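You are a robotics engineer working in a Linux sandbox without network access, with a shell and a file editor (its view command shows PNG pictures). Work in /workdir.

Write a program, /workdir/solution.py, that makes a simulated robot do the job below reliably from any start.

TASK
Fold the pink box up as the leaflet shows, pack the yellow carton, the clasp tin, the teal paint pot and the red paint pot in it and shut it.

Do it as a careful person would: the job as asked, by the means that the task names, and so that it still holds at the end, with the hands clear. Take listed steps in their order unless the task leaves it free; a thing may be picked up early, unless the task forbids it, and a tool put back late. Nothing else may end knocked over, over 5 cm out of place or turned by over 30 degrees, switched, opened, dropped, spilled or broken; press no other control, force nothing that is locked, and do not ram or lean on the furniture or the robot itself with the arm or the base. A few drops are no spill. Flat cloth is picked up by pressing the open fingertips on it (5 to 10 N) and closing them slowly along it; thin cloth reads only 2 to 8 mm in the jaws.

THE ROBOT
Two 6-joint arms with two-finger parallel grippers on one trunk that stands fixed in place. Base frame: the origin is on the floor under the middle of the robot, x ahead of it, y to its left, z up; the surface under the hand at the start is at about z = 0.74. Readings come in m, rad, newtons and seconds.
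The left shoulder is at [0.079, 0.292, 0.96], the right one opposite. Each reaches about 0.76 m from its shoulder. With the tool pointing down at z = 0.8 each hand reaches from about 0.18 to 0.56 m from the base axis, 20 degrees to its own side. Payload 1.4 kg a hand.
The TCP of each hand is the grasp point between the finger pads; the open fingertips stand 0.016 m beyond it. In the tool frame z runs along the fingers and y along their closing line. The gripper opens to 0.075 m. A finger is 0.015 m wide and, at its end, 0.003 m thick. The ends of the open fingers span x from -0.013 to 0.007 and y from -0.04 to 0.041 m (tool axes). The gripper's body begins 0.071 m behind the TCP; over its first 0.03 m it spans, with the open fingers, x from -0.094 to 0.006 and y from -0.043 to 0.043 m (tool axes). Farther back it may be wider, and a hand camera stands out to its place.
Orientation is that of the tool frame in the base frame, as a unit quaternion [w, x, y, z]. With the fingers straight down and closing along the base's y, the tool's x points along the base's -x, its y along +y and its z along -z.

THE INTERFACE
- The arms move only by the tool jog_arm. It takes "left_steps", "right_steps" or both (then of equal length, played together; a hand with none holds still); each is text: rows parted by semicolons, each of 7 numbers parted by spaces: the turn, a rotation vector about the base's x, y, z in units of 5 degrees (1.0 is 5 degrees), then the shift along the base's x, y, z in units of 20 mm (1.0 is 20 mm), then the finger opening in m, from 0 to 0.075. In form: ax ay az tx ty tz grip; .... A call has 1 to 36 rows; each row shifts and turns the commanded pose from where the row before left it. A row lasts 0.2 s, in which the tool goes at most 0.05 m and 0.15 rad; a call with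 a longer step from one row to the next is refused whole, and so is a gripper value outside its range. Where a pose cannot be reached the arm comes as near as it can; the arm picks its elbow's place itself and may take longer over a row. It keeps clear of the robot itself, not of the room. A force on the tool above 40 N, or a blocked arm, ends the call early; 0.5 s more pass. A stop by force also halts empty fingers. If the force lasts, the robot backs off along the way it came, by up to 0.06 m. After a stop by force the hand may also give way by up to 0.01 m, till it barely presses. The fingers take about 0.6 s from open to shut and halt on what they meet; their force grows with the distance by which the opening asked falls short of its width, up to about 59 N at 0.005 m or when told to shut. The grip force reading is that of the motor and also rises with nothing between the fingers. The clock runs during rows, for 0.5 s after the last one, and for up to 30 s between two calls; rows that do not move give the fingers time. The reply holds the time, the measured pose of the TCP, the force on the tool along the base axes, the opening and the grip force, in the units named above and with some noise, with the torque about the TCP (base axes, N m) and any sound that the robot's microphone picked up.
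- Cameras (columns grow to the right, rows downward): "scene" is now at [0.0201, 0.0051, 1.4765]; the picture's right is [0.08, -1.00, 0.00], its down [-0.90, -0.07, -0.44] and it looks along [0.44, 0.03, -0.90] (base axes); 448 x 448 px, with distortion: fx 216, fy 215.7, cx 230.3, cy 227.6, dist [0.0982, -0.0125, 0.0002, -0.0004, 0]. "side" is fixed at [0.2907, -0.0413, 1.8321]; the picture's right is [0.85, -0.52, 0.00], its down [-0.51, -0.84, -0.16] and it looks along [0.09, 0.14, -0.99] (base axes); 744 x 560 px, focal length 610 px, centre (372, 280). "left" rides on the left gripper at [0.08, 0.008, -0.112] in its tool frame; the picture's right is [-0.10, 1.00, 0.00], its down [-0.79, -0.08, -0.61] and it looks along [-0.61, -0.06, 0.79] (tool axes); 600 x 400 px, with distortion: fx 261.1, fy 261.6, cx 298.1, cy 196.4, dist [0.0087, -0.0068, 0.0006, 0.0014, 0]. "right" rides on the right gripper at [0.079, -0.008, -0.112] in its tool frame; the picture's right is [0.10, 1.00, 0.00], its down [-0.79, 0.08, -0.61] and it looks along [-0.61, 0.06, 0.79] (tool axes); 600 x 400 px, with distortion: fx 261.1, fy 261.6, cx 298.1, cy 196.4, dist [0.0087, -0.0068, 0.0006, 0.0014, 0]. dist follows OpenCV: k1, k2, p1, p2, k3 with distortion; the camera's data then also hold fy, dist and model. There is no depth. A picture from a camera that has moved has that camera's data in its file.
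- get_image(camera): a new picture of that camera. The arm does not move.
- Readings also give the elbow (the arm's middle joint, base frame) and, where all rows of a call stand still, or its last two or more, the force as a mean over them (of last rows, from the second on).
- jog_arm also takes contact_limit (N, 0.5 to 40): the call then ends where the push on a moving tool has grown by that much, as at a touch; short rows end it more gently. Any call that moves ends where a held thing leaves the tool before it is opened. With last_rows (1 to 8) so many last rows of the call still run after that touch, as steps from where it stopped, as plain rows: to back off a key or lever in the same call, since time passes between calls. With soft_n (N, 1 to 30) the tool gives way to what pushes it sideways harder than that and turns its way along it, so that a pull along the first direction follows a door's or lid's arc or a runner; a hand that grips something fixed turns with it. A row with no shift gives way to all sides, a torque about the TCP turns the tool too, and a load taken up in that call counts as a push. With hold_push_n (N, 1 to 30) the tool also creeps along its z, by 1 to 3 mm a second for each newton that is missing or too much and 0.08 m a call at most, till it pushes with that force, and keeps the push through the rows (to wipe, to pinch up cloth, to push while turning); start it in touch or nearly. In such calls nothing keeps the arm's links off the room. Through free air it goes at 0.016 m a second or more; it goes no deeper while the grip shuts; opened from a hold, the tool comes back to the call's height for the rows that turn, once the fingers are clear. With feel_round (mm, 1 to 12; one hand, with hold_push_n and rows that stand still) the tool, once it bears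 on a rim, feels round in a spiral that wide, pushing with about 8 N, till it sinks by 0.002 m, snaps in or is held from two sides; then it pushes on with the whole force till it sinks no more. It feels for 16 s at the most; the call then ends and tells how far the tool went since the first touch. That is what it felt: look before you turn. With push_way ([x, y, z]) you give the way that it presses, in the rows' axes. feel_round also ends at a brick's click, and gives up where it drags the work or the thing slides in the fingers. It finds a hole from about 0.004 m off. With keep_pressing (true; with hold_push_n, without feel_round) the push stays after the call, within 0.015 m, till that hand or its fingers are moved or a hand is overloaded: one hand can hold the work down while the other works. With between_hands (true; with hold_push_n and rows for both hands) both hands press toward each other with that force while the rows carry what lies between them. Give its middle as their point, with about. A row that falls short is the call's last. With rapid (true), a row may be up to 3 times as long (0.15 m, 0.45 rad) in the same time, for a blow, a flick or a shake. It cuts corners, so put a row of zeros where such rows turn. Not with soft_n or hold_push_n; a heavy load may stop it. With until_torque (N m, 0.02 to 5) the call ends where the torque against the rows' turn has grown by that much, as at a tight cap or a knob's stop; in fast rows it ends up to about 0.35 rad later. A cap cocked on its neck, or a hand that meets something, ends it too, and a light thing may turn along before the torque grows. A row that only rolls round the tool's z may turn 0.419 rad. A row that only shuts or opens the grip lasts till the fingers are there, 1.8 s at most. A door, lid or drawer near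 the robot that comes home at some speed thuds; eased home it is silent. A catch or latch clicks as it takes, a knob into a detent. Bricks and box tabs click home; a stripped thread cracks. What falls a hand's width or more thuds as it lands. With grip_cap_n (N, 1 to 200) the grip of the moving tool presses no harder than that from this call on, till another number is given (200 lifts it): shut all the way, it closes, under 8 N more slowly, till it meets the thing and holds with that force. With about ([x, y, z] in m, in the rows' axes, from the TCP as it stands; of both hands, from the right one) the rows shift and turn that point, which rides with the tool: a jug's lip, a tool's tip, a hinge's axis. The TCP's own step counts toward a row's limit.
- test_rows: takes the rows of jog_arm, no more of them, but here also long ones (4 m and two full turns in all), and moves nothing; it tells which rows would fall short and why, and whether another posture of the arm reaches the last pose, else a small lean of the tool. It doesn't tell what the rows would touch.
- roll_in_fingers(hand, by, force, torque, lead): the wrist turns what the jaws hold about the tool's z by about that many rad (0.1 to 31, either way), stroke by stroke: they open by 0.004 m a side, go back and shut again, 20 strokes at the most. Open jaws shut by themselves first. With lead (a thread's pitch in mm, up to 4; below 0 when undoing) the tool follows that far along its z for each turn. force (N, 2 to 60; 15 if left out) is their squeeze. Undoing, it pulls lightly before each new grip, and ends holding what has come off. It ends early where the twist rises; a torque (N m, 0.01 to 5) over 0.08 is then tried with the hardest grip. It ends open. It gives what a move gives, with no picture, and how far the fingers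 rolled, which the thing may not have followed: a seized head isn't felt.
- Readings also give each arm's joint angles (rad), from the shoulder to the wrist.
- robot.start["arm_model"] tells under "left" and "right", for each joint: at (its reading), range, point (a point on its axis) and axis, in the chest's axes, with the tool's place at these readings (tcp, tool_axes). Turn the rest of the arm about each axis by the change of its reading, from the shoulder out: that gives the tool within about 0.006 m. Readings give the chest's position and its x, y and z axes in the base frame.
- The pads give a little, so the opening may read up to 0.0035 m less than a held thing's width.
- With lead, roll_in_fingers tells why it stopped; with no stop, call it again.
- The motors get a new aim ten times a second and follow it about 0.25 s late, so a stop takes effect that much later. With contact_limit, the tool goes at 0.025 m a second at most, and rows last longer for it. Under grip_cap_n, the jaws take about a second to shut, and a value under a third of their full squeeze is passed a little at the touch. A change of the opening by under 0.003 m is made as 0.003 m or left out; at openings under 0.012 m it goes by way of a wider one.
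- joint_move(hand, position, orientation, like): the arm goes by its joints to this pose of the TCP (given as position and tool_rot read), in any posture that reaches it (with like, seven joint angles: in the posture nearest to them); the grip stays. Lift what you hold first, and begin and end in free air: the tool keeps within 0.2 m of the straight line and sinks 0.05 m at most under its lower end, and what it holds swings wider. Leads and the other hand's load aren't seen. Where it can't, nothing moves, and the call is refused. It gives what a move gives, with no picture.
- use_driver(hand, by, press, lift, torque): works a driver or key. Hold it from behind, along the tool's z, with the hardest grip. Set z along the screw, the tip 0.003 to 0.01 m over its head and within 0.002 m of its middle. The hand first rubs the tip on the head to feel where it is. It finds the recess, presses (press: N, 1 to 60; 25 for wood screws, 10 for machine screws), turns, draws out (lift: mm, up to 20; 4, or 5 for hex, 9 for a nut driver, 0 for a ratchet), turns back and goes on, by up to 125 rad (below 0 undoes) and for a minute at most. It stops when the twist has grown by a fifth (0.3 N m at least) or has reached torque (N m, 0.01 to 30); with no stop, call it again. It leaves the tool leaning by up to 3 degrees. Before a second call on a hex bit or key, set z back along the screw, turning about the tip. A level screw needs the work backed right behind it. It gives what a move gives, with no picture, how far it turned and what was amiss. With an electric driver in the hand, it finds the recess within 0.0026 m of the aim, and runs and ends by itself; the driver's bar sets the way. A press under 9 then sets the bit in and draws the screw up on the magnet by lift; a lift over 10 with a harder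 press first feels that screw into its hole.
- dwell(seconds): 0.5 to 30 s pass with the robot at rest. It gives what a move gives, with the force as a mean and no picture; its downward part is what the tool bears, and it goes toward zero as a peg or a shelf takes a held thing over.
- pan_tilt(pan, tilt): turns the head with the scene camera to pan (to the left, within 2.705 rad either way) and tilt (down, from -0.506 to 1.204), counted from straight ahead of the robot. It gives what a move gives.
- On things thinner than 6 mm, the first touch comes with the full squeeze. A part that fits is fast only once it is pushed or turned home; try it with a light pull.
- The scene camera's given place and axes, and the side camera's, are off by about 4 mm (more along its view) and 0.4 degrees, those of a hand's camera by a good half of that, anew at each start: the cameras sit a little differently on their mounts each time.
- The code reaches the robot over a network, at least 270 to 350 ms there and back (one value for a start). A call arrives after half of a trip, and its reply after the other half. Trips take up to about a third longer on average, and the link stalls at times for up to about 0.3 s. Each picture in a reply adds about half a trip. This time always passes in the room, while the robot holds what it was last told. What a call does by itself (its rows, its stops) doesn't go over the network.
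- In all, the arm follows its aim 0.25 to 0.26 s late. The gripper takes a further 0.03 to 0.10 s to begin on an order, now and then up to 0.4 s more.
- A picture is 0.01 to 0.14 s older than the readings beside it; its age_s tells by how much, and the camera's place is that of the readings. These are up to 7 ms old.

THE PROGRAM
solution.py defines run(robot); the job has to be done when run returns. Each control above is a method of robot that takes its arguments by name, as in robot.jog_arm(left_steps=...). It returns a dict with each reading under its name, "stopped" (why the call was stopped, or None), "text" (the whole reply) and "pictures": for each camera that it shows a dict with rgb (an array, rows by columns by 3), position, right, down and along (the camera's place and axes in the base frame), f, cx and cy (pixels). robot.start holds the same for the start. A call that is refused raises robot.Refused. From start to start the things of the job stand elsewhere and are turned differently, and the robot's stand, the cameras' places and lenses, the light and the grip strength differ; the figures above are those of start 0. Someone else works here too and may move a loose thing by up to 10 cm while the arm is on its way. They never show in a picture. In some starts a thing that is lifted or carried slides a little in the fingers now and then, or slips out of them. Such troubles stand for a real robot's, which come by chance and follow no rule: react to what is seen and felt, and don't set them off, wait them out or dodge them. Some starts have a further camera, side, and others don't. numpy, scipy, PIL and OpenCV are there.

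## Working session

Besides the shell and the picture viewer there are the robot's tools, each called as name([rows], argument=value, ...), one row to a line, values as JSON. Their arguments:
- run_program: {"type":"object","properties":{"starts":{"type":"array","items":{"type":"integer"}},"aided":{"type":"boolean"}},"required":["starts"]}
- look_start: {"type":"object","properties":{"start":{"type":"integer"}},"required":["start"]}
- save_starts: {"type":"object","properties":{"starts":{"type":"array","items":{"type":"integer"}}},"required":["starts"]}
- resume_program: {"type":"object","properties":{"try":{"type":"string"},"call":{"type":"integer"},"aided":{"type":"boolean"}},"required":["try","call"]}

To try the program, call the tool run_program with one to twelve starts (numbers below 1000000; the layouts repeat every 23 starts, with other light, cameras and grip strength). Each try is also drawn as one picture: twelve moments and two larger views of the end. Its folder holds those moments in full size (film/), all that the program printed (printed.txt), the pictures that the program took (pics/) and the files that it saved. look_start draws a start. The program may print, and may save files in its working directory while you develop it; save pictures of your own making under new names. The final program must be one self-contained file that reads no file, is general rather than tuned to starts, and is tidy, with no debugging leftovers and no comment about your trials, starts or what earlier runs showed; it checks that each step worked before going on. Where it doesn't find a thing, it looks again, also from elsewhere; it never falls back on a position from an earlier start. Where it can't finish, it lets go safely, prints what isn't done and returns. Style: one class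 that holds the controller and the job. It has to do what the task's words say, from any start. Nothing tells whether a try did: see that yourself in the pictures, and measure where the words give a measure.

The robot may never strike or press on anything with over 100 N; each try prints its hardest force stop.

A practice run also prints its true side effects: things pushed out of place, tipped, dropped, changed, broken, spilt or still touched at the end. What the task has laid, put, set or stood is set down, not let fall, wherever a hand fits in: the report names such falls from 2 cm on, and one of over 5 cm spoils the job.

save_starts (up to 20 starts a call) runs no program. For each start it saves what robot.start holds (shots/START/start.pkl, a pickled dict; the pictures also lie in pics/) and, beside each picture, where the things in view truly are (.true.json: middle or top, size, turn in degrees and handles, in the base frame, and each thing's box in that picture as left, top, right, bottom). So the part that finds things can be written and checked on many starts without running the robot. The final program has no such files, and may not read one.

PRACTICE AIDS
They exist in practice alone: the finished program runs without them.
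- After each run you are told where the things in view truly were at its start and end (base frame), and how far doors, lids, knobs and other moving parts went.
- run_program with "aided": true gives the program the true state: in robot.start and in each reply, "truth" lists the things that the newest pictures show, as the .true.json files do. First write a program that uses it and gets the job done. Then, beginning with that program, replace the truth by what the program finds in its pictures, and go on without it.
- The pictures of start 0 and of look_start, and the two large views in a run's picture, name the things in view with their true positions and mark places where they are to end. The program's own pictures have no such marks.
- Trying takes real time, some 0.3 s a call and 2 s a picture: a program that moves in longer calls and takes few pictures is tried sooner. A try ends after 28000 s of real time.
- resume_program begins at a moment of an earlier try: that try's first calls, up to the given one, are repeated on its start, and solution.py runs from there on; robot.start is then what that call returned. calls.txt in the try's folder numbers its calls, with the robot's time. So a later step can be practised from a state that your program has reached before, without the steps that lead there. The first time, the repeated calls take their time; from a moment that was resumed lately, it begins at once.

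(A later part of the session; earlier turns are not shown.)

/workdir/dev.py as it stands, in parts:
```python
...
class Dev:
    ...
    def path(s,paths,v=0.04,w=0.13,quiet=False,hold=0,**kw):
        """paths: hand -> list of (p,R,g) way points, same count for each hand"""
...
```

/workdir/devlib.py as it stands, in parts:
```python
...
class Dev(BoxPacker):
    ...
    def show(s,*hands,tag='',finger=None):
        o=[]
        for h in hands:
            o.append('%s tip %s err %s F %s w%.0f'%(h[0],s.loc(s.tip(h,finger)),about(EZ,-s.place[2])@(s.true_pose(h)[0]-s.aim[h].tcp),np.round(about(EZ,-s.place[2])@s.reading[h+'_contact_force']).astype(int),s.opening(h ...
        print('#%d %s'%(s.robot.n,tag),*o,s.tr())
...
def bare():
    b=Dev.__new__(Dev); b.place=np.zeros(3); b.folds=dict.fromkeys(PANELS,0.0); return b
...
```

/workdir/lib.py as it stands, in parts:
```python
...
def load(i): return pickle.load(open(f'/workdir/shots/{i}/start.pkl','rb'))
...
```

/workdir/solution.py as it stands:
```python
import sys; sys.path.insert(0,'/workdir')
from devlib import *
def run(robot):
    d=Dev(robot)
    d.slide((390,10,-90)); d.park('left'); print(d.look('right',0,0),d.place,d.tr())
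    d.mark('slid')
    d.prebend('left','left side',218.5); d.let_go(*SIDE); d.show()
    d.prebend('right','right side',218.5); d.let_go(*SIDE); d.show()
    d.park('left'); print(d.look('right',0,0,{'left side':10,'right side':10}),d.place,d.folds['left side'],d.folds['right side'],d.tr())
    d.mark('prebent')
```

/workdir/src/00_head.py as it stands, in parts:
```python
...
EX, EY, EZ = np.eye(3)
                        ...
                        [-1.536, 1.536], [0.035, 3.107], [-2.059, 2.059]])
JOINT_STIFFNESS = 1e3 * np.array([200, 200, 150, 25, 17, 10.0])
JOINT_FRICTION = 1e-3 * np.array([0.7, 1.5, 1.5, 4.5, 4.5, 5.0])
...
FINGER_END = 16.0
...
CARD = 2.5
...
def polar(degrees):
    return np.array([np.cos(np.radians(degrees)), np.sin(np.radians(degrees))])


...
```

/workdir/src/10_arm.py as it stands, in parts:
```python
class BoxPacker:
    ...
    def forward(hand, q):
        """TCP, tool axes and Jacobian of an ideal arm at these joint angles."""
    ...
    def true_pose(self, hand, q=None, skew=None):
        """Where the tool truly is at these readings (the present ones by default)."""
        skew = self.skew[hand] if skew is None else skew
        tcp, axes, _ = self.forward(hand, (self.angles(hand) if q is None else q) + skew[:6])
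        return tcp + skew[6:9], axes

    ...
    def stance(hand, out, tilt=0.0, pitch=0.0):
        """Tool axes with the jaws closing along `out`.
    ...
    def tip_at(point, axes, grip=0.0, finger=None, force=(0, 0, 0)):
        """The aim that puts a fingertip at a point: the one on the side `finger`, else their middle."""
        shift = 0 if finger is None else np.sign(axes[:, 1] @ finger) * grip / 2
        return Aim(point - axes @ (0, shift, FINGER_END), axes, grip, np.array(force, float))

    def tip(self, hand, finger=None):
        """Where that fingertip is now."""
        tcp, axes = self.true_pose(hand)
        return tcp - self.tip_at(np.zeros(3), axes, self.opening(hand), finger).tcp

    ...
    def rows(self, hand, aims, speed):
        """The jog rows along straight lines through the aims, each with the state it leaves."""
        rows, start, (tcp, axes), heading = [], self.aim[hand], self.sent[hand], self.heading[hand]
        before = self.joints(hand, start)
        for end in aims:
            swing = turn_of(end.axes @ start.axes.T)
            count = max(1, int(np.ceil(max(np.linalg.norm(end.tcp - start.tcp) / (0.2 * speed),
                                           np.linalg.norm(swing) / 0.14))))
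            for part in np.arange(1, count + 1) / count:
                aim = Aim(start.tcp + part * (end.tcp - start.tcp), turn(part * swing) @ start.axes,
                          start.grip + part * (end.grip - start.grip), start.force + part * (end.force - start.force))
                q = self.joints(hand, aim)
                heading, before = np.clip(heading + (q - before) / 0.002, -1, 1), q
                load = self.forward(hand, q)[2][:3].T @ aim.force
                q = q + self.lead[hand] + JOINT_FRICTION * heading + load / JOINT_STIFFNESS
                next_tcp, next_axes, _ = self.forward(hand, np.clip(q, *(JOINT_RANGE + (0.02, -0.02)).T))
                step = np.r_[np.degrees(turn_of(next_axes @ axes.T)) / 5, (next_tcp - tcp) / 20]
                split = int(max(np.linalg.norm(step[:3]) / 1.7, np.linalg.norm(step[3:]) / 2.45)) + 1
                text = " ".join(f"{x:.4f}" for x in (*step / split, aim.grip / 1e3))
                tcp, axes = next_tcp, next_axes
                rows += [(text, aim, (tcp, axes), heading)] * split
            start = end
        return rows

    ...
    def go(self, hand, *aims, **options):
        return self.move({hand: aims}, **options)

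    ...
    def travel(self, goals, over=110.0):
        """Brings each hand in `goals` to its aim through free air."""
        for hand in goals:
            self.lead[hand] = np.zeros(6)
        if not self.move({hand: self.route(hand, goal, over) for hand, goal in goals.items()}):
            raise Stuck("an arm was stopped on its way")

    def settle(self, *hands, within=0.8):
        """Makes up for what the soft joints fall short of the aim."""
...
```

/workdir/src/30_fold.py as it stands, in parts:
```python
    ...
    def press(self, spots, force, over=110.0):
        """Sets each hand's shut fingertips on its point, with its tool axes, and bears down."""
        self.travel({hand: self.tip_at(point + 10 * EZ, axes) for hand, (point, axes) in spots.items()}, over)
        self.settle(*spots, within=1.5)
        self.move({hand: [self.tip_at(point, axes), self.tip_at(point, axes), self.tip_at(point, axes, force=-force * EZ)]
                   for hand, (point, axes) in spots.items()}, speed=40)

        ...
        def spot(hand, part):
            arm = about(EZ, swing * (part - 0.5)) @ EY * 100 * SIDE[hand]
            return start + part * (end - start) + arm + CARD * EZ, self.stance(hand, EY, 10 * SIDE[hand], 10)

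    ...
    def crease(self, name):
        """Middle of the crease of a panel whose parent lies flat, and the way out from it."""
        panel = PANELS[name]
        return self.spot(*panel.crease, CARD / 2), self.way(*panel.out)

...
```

resume_program(try="018_start1", call=74, aided=true)

```text
start 1: the program ran to its end; ended at 227 s after 46 calls; force stops 0; side effects: none; picture: runs/019_start1/film.png
truly, at the start (base frame, m): pink box middle [0.461, 0.035, 0.741], turned -91.0 degrees; yellow carton middle [0.366, -0.161, 0.753], turned -152.0 degrees; pink box inside top [0.462, 0.035, 0.743], turned -91.0 degrees; clasp tin middle [0.68, -0.177, 0.751], turned 92.0 degrees; teal paint pot middle [0.405, 0.264, 0.756], turned -136.0 degrees; red paint pot middle [0.564, 0.198, 0.756], turned 179.0 degrees; folded t-shirt middle [0.45, -0.513, 0.771], turned -89.0 degrees; folded t-shirt middle [0.441, -0.51, 0.75], turned -91.0 degrees; pink box left front ear middle [0.367, 0.146, 0.741], turned to -0.0 degrees (shut 90.0, open 0.0); pink box inner wall middle [0.315, 0.039, 0.741], turned to 0.0 degrees (shut 90.0, open 0.0); pink box wall top middle [0.341, 0.038, 0.741], turned to -0.0 degrees (shut 90.0, open 0.0); pink box front wall middle [0.367, 0.037, 0.741], turned to -0.0 degrees (shut 90.0, open 0.0); pink box left side middle [0.464, 0.144, 0.741], turned to 0.0 degrees (shut 90.0, open 0.0); pink box right front ear middle [0.361, -0.072, 0.741], turned to -0.0 degrees (shut 90.0, open 0.0); pink box left back ear middle [0.557, 0.141, 0.741], turned to 0.0 degrees (shut 90.0, open 0.0); green clay dish middle [0.34, 0.476, 0.751], turned -90.0 degrees
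truly, at the end (base frame, m): pink box middle [0.414, 0.017, 0.741], turned -91.0 degrees; yellow carton middle [0.3, -0.346, 0.753], turned 180.0 degrees; pink box inside top [0.416, 0.017, 0.743], turned -91.0 degrees; clasp tin middle [0.458, -0.337, 0.751], turned 81.0 degrees; teal paint pot middle [0.29, 0.329, 0.756], turned -130.0 degrees; red paint pot middle [0.444, 0.353, 0.756], turned -171.0 degrees; pink box front wall middle [0.32, 0.019, 0.742], turned to 0.7 degrees (shut 90.0, open 0.0); pink box back wall middle [0.509, 0.015, 0.742], turned to 0.3 degrees (shut 90.0, open 0.0); pink box left side middle [0.417, 0.126, 0.742], turned to 1.0 degrees (shut 90.0, open 0.0); pink box wall top middle [0.294, 0.02, 0.742], turned to -0.0 degrees (shut 90.0, open 0.0); pink box right side middle [0.412, -0.092, 0.742], turned to 0.0 degrees (shut 90.0, open 0.0); pink box inner wall middle [0.269, 0.02, 0.742], turned to -0.0 degrees (shut 90.0, open 0.0); pink box left front ear middle [0.32, 0.128, 0.742], turned to 0.2 degrees (shut 90.0, open 0.0); pink box right front ear middle [0.315, -0.09, 0.742], turned to 0.3 degrees (shut 90.0, open 0.0); pink box left back ear middle [0.51, 0.124, 0.742], turned to 1.0 degrees (shut 90.0, open 0.0); pink box right back ear middle [0.506, -0.094, 0.742], turned to 1.1 degrees (shut 90.0, open 0.0)
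truly, parts that move: pink box left front ear turns from 90 (shut) to 0 (open) degrees: -0 at the start, -0 to 0.3 on the way, 0.2 at the end; pink box inner wall turns from 90 (shut) to 0 (open) degrees: 0 at the start, 0 to 0 on the way, -0 at the end; pink box wall top turns from 90 (shut) to 0 (open) degrees: -0 at the start, -0 to -0 on the way, -0 at the end; pink box front wall turns from 90 (shut) to 0 (open) degrees: -0 at the start, -0 to 1.1 on the way, 0.7 at the end; pink box left side turns from 90 (shut) to 0 (open) degrees: 0 at the start, -0.1 to 9.8 on the way, 1 at the end; pink box right front ear turns from 90 (shut) to 0 (open) degrees: -0 at the start, -0 to 0.6 on the way, 0.3 at the end; pink box left back ear turns from 90 (shut) to 0 (open) degrees: 0 at the start, 0 to 1.3 on the way, 1 at the end; pink box right side turns from 90 (shut) to 0 (open) degrees: 0 at the start, -0.1 to 2.2 on the way, 0 at the end
resumed items # 74 dq 0.0052
#78 slid l tip [-80.2 -55.5  -0.8] err [-4.9 16.4 -3.4] F [-4  7 14] w0 r tip [120.7 -51.4  -1.7] err [-4.1 13.2 -4.4] F [ 0  6 12] w0  | 418 18 1 y-91 t0
145 [414.2  16.9 -91.1]  | 415 17 2 y-91 t0
== MARK slid call 83 t164  | 415 17 2 y-91 t0
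#92 down r tip [142.2  -2.8  -3.5] err [ 3.9 -2.7 -4.8] F [-1  3  7] w50  | 415 17 2 y-91 t0
#93 in r tip [128.7  -4.9  -2.8] err [-3.5 -4.6 -3.6] F [4 4 4] w50  | 415 17 1 y-91 t0
#94 edge l tip [-101.    -4.7   -5.2] err [-1.6 -4.4 -7.7] F [-4  2 29] w0 r tip [129.6  -4.3  -2.1] err [-2.5 -4.  -2.8] F [ 0  5 -1] w50  | 415 17 1 y-91 t0
#95 10 r tip [126.3  -4.   37.1] err [-2.6 -3.9 -1.7] F [ 3  2 -2] w50 LS=10 RS=2 BW=3 | 415 18 16 y-91 t10
#96 top l tip [-100.9   -4.7   -5.1] err [-1.5 -4.3 -7.6] F [-3  2 28] w0 r tip [ 52.1  -2.3 161.6] err [-2.1 -2.1 -6.7] F [ 2 -3 -2] w50  | 415 17 2 y-91 t0
#99   | 415 17 1 y-91 t0
#109 down l tip [-141.6   -1.3   -3.3] err [-3.6 -1.3 -4.2] F [ 0 -2  6] w50  | 414 17 2 y-91 t0
#110 in l tip [-126.8   -2.3   -2.7] err [ 5.1 -2.  -3.2] F [-7 -6  3] w50  | 414 17 1 y-91 t0
#111 edge r tip [103.2  -7.7  -6.2] err [ 3.6 -7.5 -8.6] F [ 4  2 28] w0 l tip [-127.9   -1.9   -1.9] err [ 3.9 -1.4 -2.4] F [-3 -5  2] w50  | 414 17 2 y-91 t0
#112 10 l tip [-117.6   -1.5   39.3] err [10.  -1.   1.4] F [-1 -3 -2] w50  | 414 17 1 y-91 t0
#113 top r tip [103.1  -7.7  -6.2] err [ 3.5 -7.5 -8.6] F [ 3  3 29] w0 l tip [-52.6  -0.7 162.3] err [ 1.6 -0.3 -6. ] F [0 4 0] w50  | 414 17 2 y-91 t0
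#116   | 414 17 1 y-91 t0
143 [415.5  16.2 -91.2] 2.8021190923150696 -0.18252072822670803  | 414 17 1 y-91 t0
== MARK prebent call 120 t227  | 414 17 1 y-91 t0
```

```bash
cd /workdir && cat runs/012_start1/solution.py && cut -c1-170 runs/012_start1/printed.txt | head -30; for r in 005 006 007 008 009 010 011; do echo "== $r"; sed -n '3,30p' runs/${r}_start1/solution.py | cut -c1-190 | head -14; done
```

```text
import sys; sys.path.insert(0,'/workdir')
from dev import *
def run(robot):
    d=Box(robot); d.setbox(0.461,0.035,-91.45)
    L=Rx(-15)@DOWN; R=Rx(12)@DOWN; G=0.05; f=-25
    d.mv(left=[((-98,0,120),L,0)],right=[((148,0,120),R,G,f)])
    d.mv(left=[((-98,0,20),L,0)],right=[((148,0,20),R,G,f)])
    d.mv(left=[((-98,0,-16),L,0)],right=[((148,0,10),R,G,f)],v=0.01)
    d.pic('side')
    d.mv(right=[((146,0,-4),R,G,f),((116,0,-4),R,G,f)],v=0.008)
    arc=lambda a,r=202:((-86.5+r*np.cos(np.radians(a)),0,r*np.sin(np.radians(a))),Rx(12+a*0.5)@DOWN,G,f)
    for a in (5,10,15,20,25,30,35,40,45,50):
        d.mv(right=[arc(a)],v=0.01)
    d.pic('side')
    for a in (40,30,20,10,3):
        d.mv(right=[arc(a)],v=0.02)
    d.mv(right=[((150,0,30),R,G,f)],v=0.01)
    d.mv(left=[((-98,0,60),L,0)])
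    d.pic('side')
t3 l tip [-98.6   0.1 119.9] F [-8.7  2.1 -0.6] w0.0 r tip [148.2   1.2 119.4] F [-8.  -3.2 -0.5] w50.0  | 461 35 741 y-91 t0 
t4 l tip [-98.    1.   20.8] F [-5.2  0.4  2. ] w0.0 r tip [146.5   0.8  24.4] F [-0.3 -1.3  2.1] w50.0  | 461 35 741 y-91 t0 
t6 l tip [-97.1  -1.4   0.1] F [ 0.9  4.8 23.5] w0.0 r tip [147.9  -0.   12.3] F [-0.5  0.5  1.8] w50.0  | 461 35 741 y-91 t0 
t9 r tip [128.5  -1.9  -1.9] F [-6.9 -7.   6.3] w50.2  | 461 35 741 y-91 t0 
t10 r tip [127.5  -1.2  13.2] F [ 1.  -2.6 -2.7] w50.3 LS=3 BW=1 | 461 35 747 y-91 t3 
t11 r tip [125.9  -1.2  30.8] F [ 9.4  1.3 -2.3] w50.3 LS=8 RS=2 BW=2 FW=1 | 461 36 753 y-91 t8 
t12 r tip [123.   -1.4  46.4] F [ 0.3 -3.8 -1.9] w50.4 LS=12 RS=3 BW=3 FW=2 | 461 37 759 y-91 t12 
t14 r tip [119.2  -1.4  62.5] F [-0.2 -3.1 -2.4] w50.4 LS=16 RS=4 BW=4 FW=2 | 461 38 765 y-91 t16 
t15 r tip [113.2  -1.6  79. ] F [-5.9 -6.6 -1.5] w50.4 LS=20 RS=4 BW=6 FW=2 | 461 40 772 y-91 t20 
t16 r tip [106.6  -1.8  93.8] F [-0.3 -5.6 -2. ] w50.4 LS=24 RS=5 BW=7 FW=3 | 461 43 777 y-91 t25 
t18 r tip [ 98.4  -2.3 108.6] F [-1.1 -6.5 -0.5] w50.5 LS=29 RS=6 BW=8 FW=3 | 461 46 783 y-92 t29 
t19 r tip [ 89.6  -2.5 123. ] F [ 6.9 -3.9  3.9] w50.4 LS=33 RS=6 BW=10 FW=3 | 461 49 789 y-92 t33 
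t20 r tip [ 78.1  -2.8 136.8] F [ -6.6 -10.8   2.7] w50.5 LS=37 RS=9 BW=11 FW=3 | 461 53 794 y-92 t37 
t21 r tip [ 67.1  -3.3 148.7] F [ 9.1 -7.2  7.1] w50.5 LS=40 RS=14 BW=12 FW=4 | 461 56 797 y-92 t40 
t23 r tip [ 85.8  -2.7 127.5] F [ 6.9 -5.   6.4] w50.5 LS=35 RS=7 LBE=1 BW=9 FW=4 | 461 50 791 y-92 t35 
t24 r tip [103.   -2.5  99.9] F [-1.8 -6.6  3.7] w50.4 LS=27 RS=5 LBE=1 BW=6 FW=4 | 461 44 780 y-92 t27 
t26 r tip [116.7  -2.4  68.4] F [ 0.3 -5.7  3.9] w50.4 LS=18 RS=3 LBE=1 BW=4 FW=3 | 461 39 768 y-92 t18 
t27 r tip [124.5  -2.4  36.7] F [-1.1 -5.5  2.7] w50.4 LS=10 RS=1 LBE=1 BW=2 FW=2 | 461 36 756 y-92 t10 
t28 r tip [127.3  -2.4  11.1] F [-4.1 -7.   0.4] w50.3 LS=3 LBE=1 FW=1 | 461 35 746 y-92 t3 
t30 r tip [149.1   0.6  28. ] F [ 3.9  2.1 -1.7] w50.0 LS=4 LBE=1 FW=1 | 461 35 747 y-92 t3 
t31 l tip [-94.2  -1.5  56.5] F [ 0.8  0.6 -3.4] w0.0 LS=12 LBE=1 FW=1 | 460 35 742 y-92 t0 
== 005
def run(robot):
    d=Box(robot); d.setbox(0.461,0.035,-91.45)
    L=DOWN; R=Rx(35)@DOWN
    d.mv(left=[((-40,-30,120),L,0)],right=[((148,0,120),R,0)])
    d.mv(left=[((-40,-30,20),L,0)],right=[((148,0,20),R,0)])
    d.pic('side')
    for z in (10,5,2,0,-3,-6,-9): d.mv(left=[((-40,-30,z),L,0)],right=[((148,0,max(z,-3)),R,0)],hold=2)
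    for u,z in ((135,-3),(128,-3),(120,-3),(110,0)):
        d.mv(right=[((u,0,z),R,0)],v=0.005); d.pic('right')
    d.pic('left')
    d.mv(right=[((125,0,0),R,0),((145,0,5),R,0)],v=0.01)
    d.pic('side'); d.mv(right=[((145,0,5),R,0)])
== 006
def run(robot):
    d=Box(robot); d.setbox(0.461,0.035,-91.45)
    L=DOWN; R=Rx(35)@DOWN
    d.mv(left=[((-40,-30,120),L,0)],right=[((148,0,120),R,0)])
    d.mv(left=[((-40,-30,20),L,0)],right=[((148,0,20),R,0)])
    d.mv(left=[((-40,-30,-6),L,0)],right=[((148,0,-3),R,0)],v=0.01)
    d.pic('side')
    for u,z in ((122,-3),(122,2),(122,6),(120,10),(118,15),(110,20),(100,25),(90,28)):
        d.mv(right=[((u,0,z),R,0)],v=0.005)
    d.pic('right')
    d.mv(right=[((145,0,25),R,0)],v=0.01)
    d.pic('side'); d.mv(right=[((145,0,25),R,0)])
    for u in (75,65,55,45):
        d.mv(right=[((145,0,12),R,0),((120,0,12),R,0),((100,0,25),R,0),((85,0,32),R,0),((u,0,32),R,0)],v=0.015)
== 007
def run(robot):
    d=Box(robot); d.setbox(0.461,0.035,-91.45)
    L=DOWN; R=Rx(10)@DOWN; G=0.05; f=-25
    d.mv(left=[((-50,-30,120),L,0)],right=[((148,0,120),R,G,f)])
    d.mv(left=[((-50,-30,20),L,0)],right=[((148,0,20),R,G,f)])
    d.mv(left=[((-50,-30,-6),L,0)],right=[((148,0,10),R,G,f)],v=0.01)
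    d.pic('side')
    for th in (5,12,25,40):
        R=Rx(th)@DOWN; print('theta',th)
        d.mv(right=[((146,0,10),R,G,f),((146,0,-4),R,G,f),((120,0,-4),R,G,f)],v=0.008)
        for u,z in ((120,3),(120,8),(120,14),(116,22)):
            d.mv(right=[((u,0,z),R,G,f)],v=0.003)
        d.pic('right')
        d.mv(right=[((146,0,22),R,G,f)],v=0.01)
== 008
def run(robot):
    d=Box(robot); d.setbox(0.461,0.035,-91.45)
    L=DOWN; R=Rx(10)@DOWN; G=0.05; f=-25
    d.mv(left=[((-50,-30,120),L,0)],right=[((148,0,120),R,G,f)])
    d.mv(left=[((-50,-30,20),L,0)],right=[((148,0,20),R,G,f)])
    d.mv(left=[((-50,-30,-10),L,0)],right=[((148,0,10),R,G,f)],v=0.01)
    d.pic('side')
    for th,u in ((5,110),(15,110),(15,102),(28,108)):
        R=Rx(th)@DOWN; print('theta',th,u)
        d.mv(right=[((146,0,10),R,G,f),((146,0,-5),R,G,f),((u,0,-5),R,G,f)],v=0.008)
        for z in (4,9,14,20,28):
            d.mv(right=[((u,0,z),R,G,f)],v=0.003)
            if z in(9,): d.pic('right')
        d.mv(right=[((146,0,28),R,G,f)],v=0.01)
== 009
def run(robot):
    d=Box(robot); d.setbox(0.461,0.035,-91.45)
    L=DOWN; R=Rx(10)@DOWN; G=0.05; f=-25
    d.mv(left=[((-50,-30,120),L,0)],right=[((148,0,120),R,G,f)])
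    d.mv(left=[((-50,-30,20),L,0)],right=[((148,0,20),R,G,f)])
    d.mv(left=[((-50,-30,-14),L,0)],right=[((148,0,10),R,G,f)],v=0.01)
    d.pic('side')
    for th,u in ((22,92),(28,82),(36,82)):
        R=Rx(th)@DOWN; print('theta',th,u)
        d.mv(right=[((146,0,10),R,G,f),((146,0,-5),R,G,f),((120,0,-5),R,G,f),((u,0,0),R,G,f)],v=0.008)
        for z in (12,18,24,32,40):
            d.mv(right=[((u,0,z),R,G,f)],v=0.004); print('     ',np.degrees(rv(d.pose('right')[1]@d.cmd['right'][1].T)).round(1))
        d.mv(right=[((146,0,40),R,G,f)],v=0.02)
        if d.T['pink box right side']['now']>10: break
== 010
def run(robot):
    d=Box(robot); d.setbox(0.461,0.035,-91.45)
    L=DOWN; R=Rx(57)@DOWN; G=0.05; f=-25
    d.mv(left=[((-50,-30,120),L,0)],right=[((148,30,120),R,G,f)])
    d.mv(left=[((-50,-30,20),L,0)],right=[((148,30,20),R,G,f)])
    d.mv(left=[((-50,-30,-12),L,0)],right=[((148,30,10),R,G,f)],v=0.01)
    d.pic('side')
    d.mv(right=[((140,30,-9),R,G,f)],v=0.005)
    for u in (130,124,118): d.mv(right=[((u,30,-9),R,G,f)],v=0.005)
    d.pic('right')
    for z in (0,6,12,20): d.mv(right=[((118,30,z),R,G,f)],v=0.005)
    d.mv(right=[((150,30,20),R,G,f)],v=0.01)
    print('roll')
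    R=Rx(18)@DOWN; u=104
== 011
def run(robot):
    d=Box(robot); d.setbox(0.461,0.035,-91.45)
    L=DOWN; R=Rx(18)@DOWN; G=0.05; f=-25; u=104
    d.mv(left=[((-50,-5,120),L,0)],right=[((148,0,120),R,G,f)])
    d.mv(left=[((-50,-5,20),L,0)],right=[((148,0,20),R,G,f)])
    d.mv(left=[((-50,-5,-12),L,0)],right=[((148,0,10),R,G,f)],v=0.01)
    d.pic('side')
    d.mv(right=[((146,0,10),R,G,f,-5),((146,0,-4),R,G,f,-5),((120,0,-4),R,G,f,-5),((u,0,0),R,G,f,-5),((u,0,14),R,G,f,-5)],v=0.008)
    for a in (15,30,40):
        d.mv(right=[((u,0,15),Ry(-a)@R,G,f,-5)])
    d.pic('right')
    for th,u,z in ((30,108,16),(42,110,18),(45,108,24),(45,104,30),(45,98,36)):
        d.mv(right=[((u,0,z),Rx(th)@Ry(-40)@DOWN,G,f,-5)],v=0.005)
    d.pic('right')
```

```bash
cd /workdir && cat > t2.py <<'E'
from devlib import *
b=bare()
for f in ('runs/018_start1/moves.pkl','runs/019_start1/moves.pkl'):
  for h,qt,qs,qm,hd,F,lead,Fr in pickle.load(open(f,'rb')):
    if np.linalg.norm(F)>9:
        p,R,J=b.forward(h,qm); Jt=J[:3]+np.cross(J[3:].T,R[:,2]*16).T; tau=-Jt.T@np.array(Fr)/1e3
        print(h[0],'F',F,'read',np.array(Fr),'dq',((qs-qm)*1e3).round(0),'tau',tau.round(2).tolist(),'K',(tau/(qs-qm)).round(0))
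E
python3 t2.py
```

```text
l F [  0.   0. -20.] read [ 1.2  3.3 26.2] dq [  1.  31.   7. -17.  50. -22.] tau [1.39, 9.86, 4.6, -0.86, 0.88, -0.14] K [2502.  314.  654.   50.   18.    7.]
r F [  0.   0. -20.] read [ 2.6 -0.8 23.2] dq [  4.  28.   8.   3.  62. -12.] tau [0.84, 9.35, 5.28, 0.31, 1.04, -0.22] K [231. 339. 697.  96.  17.  19.]
l F [  0.   0. -10.] read [ 1.3  0.8 15.7] dq [ 1. 19.  4.  7. 11. -5.] tau [0.53, 6.67, 3.77, 0.34, 0.33, -0.08] K [415. 344. 923.  45.  31.  15.]
r F [  0.   0. -10.] read [-2.2 -1.8 17.6] dq [ -3.  28.  -3.  25.  17. -12.] tau [0.19, 7.21, 3.2, -0.21, 0.47, -0.06] K [  -56.   256. -1147.    -8.    27.     5.]
l F [ -3.8  -1.2 -10. ] read [ 7.3  4.3 14.3] dq [  9.  13.  18.  95. -59.  16.] tau [2.83, 6.41, 5.11, 1.63, -0.94, 0.11] K [311. 499. 290.  17.  16.   7.]
r F [ -3.8  -1.3 -10. ] read [ 5.7  0.1 11.7] dq [  1.  14.  21. 120.  -0.  -9.] tau [1.23, 5.69, 4.85, 1.81, -0.19, -0.11] K [1200.  413.  230.   15. 3875.   11.]
l F [  0.   0. -20.] read [ 2.9  3.8 28.4] dq [  7.  25.  17. -23.  70. -17.] tau [1.86, 10.9, 5.45, -0.61, 0.94, -0.17] K [277. 445. 314.  26.  14.  10.]
r F [ 0.2  9.  -7. ] read [ 3.6 -4.3  3.8] dq [  3.   5.  -1. -28. -53.  21.] tau [2.3, 1.79, 1.33, 0.33, -0.77, 0.14] K [  758.   398. -1814.   -12.    15.     7.]
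r F [  0.   0. -20.] read [ 2.9 -2.6 28.4] dq [ -2.  30.  15.  -3.  61. -15.] tau [1.54, 11.37, 6.13, 0.16, 0.99, -0.19] K [-733.  384.  414.  -47.   16.   13.]
l F [-0.2 -9.  -7. ] read [-5.8  6.7  3.3] dq [  8.   9. -12. -19. -56.  21.] tau [1.34, -0.41, -2.4, -2.03, -0.59, 0.25] K [159. -44. 203. 105.  11.  12.]
```

```bash
cd /workdir && sed -i 's/np.array(\[200, 200, 150, 25, 17, 10.0\])/np.array([320, 350, 350, 17, 16.5, 10])/' src/00_head.py && python3 - <<'E'
s=open('src/10_arm.py').read()
s=s.replace("load = self.forward(hand, q)[2][:3].T @ aim.force","load = np.r_[aim.force, np.cross(FINGER_END * aim.axes[:, 2], aim.force)] @ self.forward(hand, q)[2]")
open('src/10_arm.py','w').write(s)
E
cat > solution.py <<'E'
import sys; sys.path.insert(0,'/workdir')
from devlib import *
def run(robot):
    d=Dev(robot); hand,lifter,span='left','right',218.5
    middle,out=d.crease('left side')
    d.travel({lifter:d.tip_at(d.spot(145,0,40),d.stance(lifter,-out,12),50,-out)})
    d.press({hand:(middle+13*out+CARD/2*EZ,d.stance(hand,out,15))},25); d.show(hand)
    for t0,gain,push,down in ((12,.5,6,6),(12,.5,9,6),(5,.5,6,6),(5,.5,9,6),(5,0,9,6),(5,-.5,9,6),(20,.5,6,6),(20,.5,9,8),(20,0,12,10),(10,0,12,8),(28,0,9,10)):
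        def L(angle,back=0.,push=0.,down=0.):
            cos,sin=polar(angle); along=EZ*sin-out*cos
            return d.tip_at(middle+(span+back)*along-0.5*EZ,d.stance(lifter,-out,t0+angle*gain),60,-out,-push*along-down*EZ)
        def st():
            o=d.tip(lifter,-out)-middle; return 'r%.1f a%.1f T%s'%(np.hypot(o@out,o[2])-span,np.degrees(np.arctan2(o[2],-o@out)),d.robot.T['pink box']['tilt'])
        o=[]
        d.go(lifter,L(0,6)._replace(tcp=L(0,6).tcp+5*EZ)); d.settle(lifter,within=1.5)
        d.go(lifter,L(0,6),L(0,6,0,down),L(0,3,push/2,down),L(0,0,push+1,down),L(0,0,push,down/2),speed=30); o.append(st())
        d.go(lifter,*(L(a,0,push) for a in (1.5,3,5)),speed=30); o.append(st())
        d.go(lifter,*(L(a,0,push) for a in (10,15,20,25)),speed=60); o.append(st())
        d.reading=d.robot.dwell(seconds=4); o.append(st())
        print((t0,gain,push,down),' | '.join(o),np.round(d.reading['right_contact_force']))
        d.go(lifter,*(L(a,0,push*.6) for a in (20,15,10,5,3)),L(3,15),speed=150)
E
```

```text
(no output)
```

resume_program(try="019_start1", call=83, aided=true)

```text
start 1: the program ran to its end; ended at 347 s after 87 calls; force stops 0; side effects: kit box left side is still touched; picture: runs/020_start1/film.png
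truly, at the start (base frame, m): pink box middle [0.461, 0.035, 0.741], turned -91.0 degrees; yellow carton middle [0.366, -0.161, 0.753], turned -152.0 degrees; pink box inside top [0.462, 0.035, 0.743], turned -91.0 degrees; clasp tin middle [0.68, -0.177, 0.751], turned 92.0 degrees; teal paint pot middle [0.405, 0.264, 0.756], turned -136.0 degrees; red paint pot middle [0.564, 0.198, 0.756], turned 179.0 degrees; folded t-shirt middle [0.45, -0.513, 0.771], turned -89.0 degrees; folded t-shirt middle [0.441, -0.51, 0.75], turned -91.0 degrees; pink box left front ear middle [0.367, 0.146, 0.741], turned to -0.0 degrees (shut 90.0, open 0.0); pink box inner wall middle [0.315, 0.039, 0.741], turned to 0.0 degrees (shut 90.0, open 0.0); pink box wall top middle [0.341, 0.038, 0.741], turned to -0.0 degrees (shut 90.0, open 0.0); pink box front wall middle [0.367, 0.037, 0.741], turned to -0.0 degrees (shut 90.0, open 0.0); pink box left side middle [0.464, 0.144, 0.741], turned to 0.0 degrees (shut 90.0, open 0.0); pink box right front ear middle [0.361, -0.072, 0.741], turned to -0.0 degrees (shut 90.0, open 0.0); pink box left back ear middle [0.557, 0.141, 0.741], turned to 0.0 degrees (shut 90.0, open 0.0); green clay dish middle [0.34, 0.476, 0.751], turned -90.0 degrees
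truly, at the end (base frame, m): pink box middle [0.414, 0.018, 0.753], turned -91.0 degrees; yellow carton middle [0.3, -0.346, 0.753], turned 180.0 degrees; pink box inside top [0.416, 0.018, 0.755], turned -91.0 degrees; clasp tin middle [0.458, -0.337, 0.751], turned 81.0 degrees; teal paint pot middle [0.29, 0.329, 0.756], turned -130.0 degrees; red paint pot middle [0.444, 0.353, 0.756], turned -171.0 degrees; pink box left side middle [0.417, 0.127, 0.741], turned to 7.7 degrees (shut 90.0, open 0.0); pink box right side middle [0.411, -0.09, 0.768], turned to 1.4 degrees (shut 90.0, open 0.0); pink box left back ear middle [0.51, 0.124, 0.742], turned to 1.2 degrees (shut 90.0, open 0.0); pink box right back ear middle [0.505, -0.092, 0.768], turned to 0.3 degrees (shut 90.0, open 0.0); pink box left front ear middle [0.32, 0.129, 0.742], turned to 0.3 degrees (shut 90.0, open 0.0); pink box right front ear middle [0.315, -0.087, 0.768], turned to 0.2 degrees (shut 90.0, open 0.0); pink box back wall middle [0.508, 0.016, 0.754], turned to 1.3 degrees (shut 90.0, open 0.0); pink box front wall middle [0.32, 0.021, 0.754], turned to 1.8 degrees (shut 90.0, open 0.0); pink box wall top middle [0.294, 0.021, 0.755], turned to -0.0 degrees (shut 90.0, open 0.0); pink box inner wall middle [0.269, 0.022, 0.755], turned to -0.0 degrees (shut 90.0, open 0.0)
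truly, parts that move: pink box left front ear turns from 90 (shut) to 0 (open) degrees: -0 at the start, -0 to 0.3 on the way, 0.3 at the end; pink box inner wall turns from 90 (shut) to 0 (open) degrees: 0 at the start, 0 to 0 on the way, -0 at the end; pink box wall top turns from 90 (shut) to 0 (open) degrees: -0 at the start, -0 to -0 on the way, -0 at the end; pink box front wall turns from 90 (shut) to 0 (open) degrees: -0 at the start, -0 to 2.4 on the way, 1.8 at the end; pink box left side turns from 90 (shut) to 0 (open) degrees: 0 at the start, 0 to 30.6 on the way, 7.7 at the end; pink box right front ear turns from 90 (shut) to 0 (open) degrees: -0 at the start, -0 to 0.6 on the way, 0.2 at the end; pink box left back ear turns from 90 (shut) to 0 (open) degrees: 0 at the start, 0 to 1.3 on the way, 1.2 at the end; pink box right side turns from 90 (shut) to 0 (open) degrees: 0 at the start, -0.1 to 4.2 on the way, 1.4 at the end
resumed slid # 83 dq -0.0018
#86  l tip [-102.8    0.9   -2.3] err [-3.1  0.7 -4.7] F [-1  3 19] w0  | 415 17 2 y-91 t0
(12, 0.5, 6, 6) r-10.6 a-0.1 T0 | r-15.2 a5.7 T0 | r-9.0 a26.7 T0 | r-9.0 a26.7 T0 [4. 2. 1.]
(12, 0.5, 9, 6) r-24.0 a0.9 T0 | r-24.4 a6.6 T0 | r-12.6 a27.4 T0 | r-12.3 a27.5 T0 [-1.  1. -1.]
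(5, 0.5, 6, 6) r-3.2 a-0.9 T0 | r-3.1 a4.4 T5 | r-10.6 a26.1 T1 | r-11.2 a26.5 T1 [-0.  0. -2.]
(5, 0.5, 9, 6) r-4.7 a-0.3 T2 | r-4.8 a4.7 T6 | r-6.1 a24.9 T26 | r-6.2 a24.9 T26 [ 4. -3. -0.]
(5, 0, 9, 6) r-4.5 a-1.0 T1 | r-5.0 a4.1 T6 | r-6.8 a24.6 T26 | r-6.9 a24.6 T26 [-2. -6.  0.]
(5, -0.5, 9, 6) r-4.8 a-0.9 T1 | r-5.3 a4.8 T7 | r-6.2 a24.9 T26 | r-6.3 a24.9 T26 [-4. -8.  3.]
(20, 0.5, 6, 6) r-8.6 a-0.3 T5 | r-11.2 a5.5 T10 | r-4.6 a25.5 T26 | r-4.5 a25.5 T26 [ 0. -1. -3.]
(20, 0.5, 9, 8) r-11.1 a0.2 T6 | r-13.7 a6.2 T11 | r-7.5 a26.4 T28 | r-7.5 a26.4 T28 [ 4.  0. -2.]
(20, 0, 12, 10) r-12.2 a-0.1 T6 | r-14.4 a5.9 T11 | r-18.4 a27.4 T31 | r-18.3 a27.6 T31 [ 1. -1. -3.]
(10, 0, 12, 8) r-7.0 a-0.9 T3 | r-8.4 a4.7 T9 | r-11.6 a25.2 T28 | r-11.9 a25.4 T28 [ 2. -5. -0.]
(28, 0, 9, 10) r-14.1 a0.7 T7 | r-16.3 a6.8 T12 | r-11.4 a26.0 T28 | r-11.4 a26.1 T28 [ 2. -1. -3.]
```

```bash
cd /workdir && cat > solution.py <<'E'
import sys; sys.path.insert(0,'/workdir')
from devlib import *
def run(robot):
    d=Dev(robot); hand,lifter,span='left','right',218.5
    middle,out=d.crease('left side')
    d.travel({lifter:d.tip_at(d.spot(145,0,40),d.stance(lifter,-out,12),50,-out)})
    d.press({hand:(middle+13*out+CARD/2*EZ,d.stance(hand,out,15))},28); d.show(hand)
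    for t0,push,down in ((3,8,6),(3,11,6),(3,11,11),(6,8,6),(6,11,6),(6,11,11),(9,8,11),(9,11,11),(1,11,8),(4,14,8),(4,9,3)):
        def L(angle,back=0.,push=0.,down=0.,t=t0):
            cos,sin=polar(angle); along=EZ*sin-out*cos
            return d.tip_at(middle+(span+back)*along-0.5*EZ,d.stance(lifter,-out,t),75,-out,-push*along-down*EZ)
        def st():
            o=d.tip(lifter,-out)-middle; T=d.robot.T; R=d.true_pose(lifter)[1]
            return 'r%.1f z%.1f t%.0f LS%.1f RS%.1f'%(np.hypot(o@out,o[2])-span,o[2]+1.25,np.degrees(np.arcsin(R[:,2]@out)),T['left side']['now'],T['right side']['now'])
        o=[]
        d.go(lifter,L(0,5)._replace(tcp=L(0,5).tcp+5*EZ)); d.settle(lifter,within=1.5)
        d.go(lifter,L(0,5),L(0,5,0,down),L(0,2,push/3,down),L(0,0,push*2/3,down),L(0,0,push,down),speed=30); o.append(st())
        d.go(lifter,L(0,0,push,down/2),L(0.5,0,push,0),L(1,0,push,0),speed=30); o.append(st())
        d.go(lifter,*(L(1+a/5,0,push,0,t0+a) for a in (3,6,9,12,15)),speed=30); o.append(st())
        print((t0,push,down),' | '.join(o))
        d.go(lifter,L(2,0,2),L(1,15),speed=150)
E
```

```text
(no output)
```

resume_program(try="019_start1", call=83, aided=true)

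```text
start 1: the program ran to its end; ended at 277 s after 74 calls; force stops 0; side effects: kit box left side is still touched; picture: runs/021_start1/film.png
truly, at the start (base frame, m): pink box middle [0.461, 0.035, 0.741], turned -91.0 degrees; yellow carton middle [0.366, -0.161, 0.753], turned -152.0 degrees; pink box inside top [0.462, 0.035, 0.743], turned -91.0 degrees; clasp tin middle [0.68, -0.177, 0.751], turned 92.0 degrees; teal paint pot middle [0.405, 0.264, 0.756], turned -136.0 degrees; red paint pot middle [0.564, 0.198, 0.756], turned 179.0 degrees; folded t-shirt middle [0.45, -0.513, 0.771], turned -89.0 degrees; folded t-shirt middle [0.441, -0.51, 0.75], turned -91.0 degrees; pink box left front ear middle [0.367, 0.146, 0.741], turned to -0.0 degrees (shut 90.0, open 0.0); pink box inner wall middle [0.315, 0.039, 0.741], turned to 0.0 degrees (shut 90.0, open 0.0); pink box wall top middle [0.341, 0.038, 0.741], turned to -0.0 degrees (shut 90.0, open 0.0); pink box front wall middle [0.367, 0.037, 0.741], turned to -0.0 degrees (shut 90.0, open 0.0); pink box left side middle [0.464, 0.144, 0.741], turned to 0.0 degrees (shut 90.0, open 0.0); pink box right front ear middle [0.361, -0.072, 0.741], turned to -0.0 degrees (shut 90.0, open 0.0); pink box left back ear middle [0.557, 0.141, 0.741], turned to 0.0 degrees (shut 90.0, open 0.0); green clay dish middle [0.34, 0.476, 0.751], turned -90.0 degrees
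truly, at the end (base frame, m): pink box middle [0.415, 0.018, 0.741], turned -91.0 degrees; yellow carton middle [0.3, -0.346, 0.753], turned 180.0 degrees; pink box inside top [0.416, 0.018, 0.743], turned -91.0 degrees; clasp tin middle [0.458, -0.337, 0.751], turned 81.0 degrees; teal paint pot middle [0.29, 0.329, 0.756], turned -130.0 degrees; red paint pot middle [0.444, 0.353, 0.756], turned -171.0 degrees; pink box left side middle [0.417, 0.127, 0.741], turned to -0.0 degrees (shut 90.0, open 0.0); pink box right side middle [0.412, -0.091, 0.742], turned to 1.0 degrees (shut 90.0, open 0.0); pink box right back ear middle [0.506, -0.093, 0.742], turned to 0.4 degrees (shut 90.0, open 0.0); pink box left back ear middle [0.511, 0.125, 0.742], turned to 1.2 degrees (shut 90.0, open 0.0); pink box left front ear middle [0.32, 0.129, 0.742], turned to 0.3 degrees (shut 90.0, open 0.0); pink box right front ear middle [0.316, -0.089, 0.742], turned to 0.3 degrees (shut 90.0, open 0.0); pink box back wall middle [0.509, 0.016, 0.742], turned to 0.1 degrees (shut 90.0, open 0.0); pink box front wall middle [0.32, 0.02, 0.742], turned to 0.3 degrees (shut 90.0, open 0.0); pink box wall top middle [0.295, 0.02, 0.742], turned to -0.0 degrees (shut 90.0, open 0.0); pink box inner wall middle [0.269, 0.021, 0.742], turned to -0.0 degrees (shut 90.0, open 0.0)
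truly, parts that move: pink box left front ear turns from 90 (shut) to 0 (open) degrees: -0 at the start, -0 to 0.3 on the way, 0.3 at the end; pink box inner wall turns from 90 (shut) to 0 (open) degrees: 0 at the start, 0 to 0 on the way, -0 at the end; pink box wall top turns from 90 (shut) to 0 (open) degrees: -0 at the start, -0 to -0 on the way, -0 at the end; pink box front wall turns from 90 (shut) to 0 (open) degrees: -0 at the start, -0 to 0.3 on the way, 0.3 at the end; pink box left side turns from 90 (shut) to 0 (open) degrees: 0 at the start, 0 to 4.9 on the way, -0 at the end; pink box right front ear turns from 90 (shut) to 0 (open) degrees: -0 at the start, -0 to 0.6 on the way, 0.3 at the end; pink box left back ear turns from 90 (shut) to 0 (open) degrees: 0 at the start, 0 to 1.3 on the way, 1.2 at the end; pink box right side turns from 90 (shut) to 0 (open) degrees: -0 at the start, -0 to 1.1 on the way, 1 at the end
resumed slid # 83 dq -0.0018
#86  l tip [-103.2    0.8   -2.6] err [-3.4  0.6 -5. ] F [-2 -3 22] w0  | 415 17 2 y-91 t0
(3, 8, 6) r-3.9 z-1.4 t4 LS0.0 RS-0.0 | r-4.2 z3.8 t4 LS1.2 RS0.0 | r-3.7 z16.5 t18 LS4.4 RS1.0
(3, 11, 6) r-5.0 z-2.5 t4 LS-0.0 RS1.0 | r-5.2 z2.1 t4 LS1.0 RS1.0 | r-4.6 z14.1 t18 LS4.3 RS1.0
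(3, 11, 11) r-3.1 z-3.2 t3 LS-0.0 RS1.0 | r-4.8 z2.7 t3 LS1.2 RS1.0 | r-4.7 z15.6 t18 LS4.7 RS1.0
(6, 8, 6) r-4.4 z-1.3 t6 LS0.1 RS0.2 | r-4.3 z4.6 t6 LS1.4 RS0.2 | r-3.7 z14.7 t21 LS4.0 RS0.8
(6, 11, 6) r-5.1 z-1.8 t7 LS0.0 RS0.8 | r-5.5 z3.2 t7 LS1.3 RS0.8 | r-4.6 z14.7 t21 LS4.4 RS0.8
(6, 11, 11) r-4.0 z-3.0 t7 LS-0.0 RS0.8 | r-4.9 z2.2 t7 LS1.0 RS0.8 | r-4.7 z15.2 t21 LS4.5 RS0.8
(9, 8, 11) r1.0 z-3.3 t8 LS-0.0 RS0.7 | r-4.1 z3.6 t9 LS1.3 RS0.7 | r-3.5 z16.0 t25 LS4.7 RS0.7
(9, 11, 11) r-4.4 z-2.9 t9 LS-0.0 RS0.7 | r-4.9 z4.6 t9 LS1.6 RS0.7 | r-4.6 z16.6 t24 LS4.9 RS0.7
(1, 11, 8) r-5.3 z-1.4 t2 LS-0.0 RS1.0 | r-5.6 z4.6 t2 LS1.4 RS1.1 | r-5.0 z17.5 t16 LS4.8 RS1.1
(4, 14, 8) r-6.4 z-0.2 t5 LS0.2 RS1.0 | r-6.9 z6.6 t5 LS1.7 RS1.0 | r-5.8 z17.6 t19 LS4.7 RS1.1
(4, 9, 3) r-5.3 z-1.7 t5 LS-0.0 RS1.0 | r-5.5 z1.5 t5 LS0.7 RS1.0 | r-4.8 z13.2 t19 LS3.8 RS1.0
```

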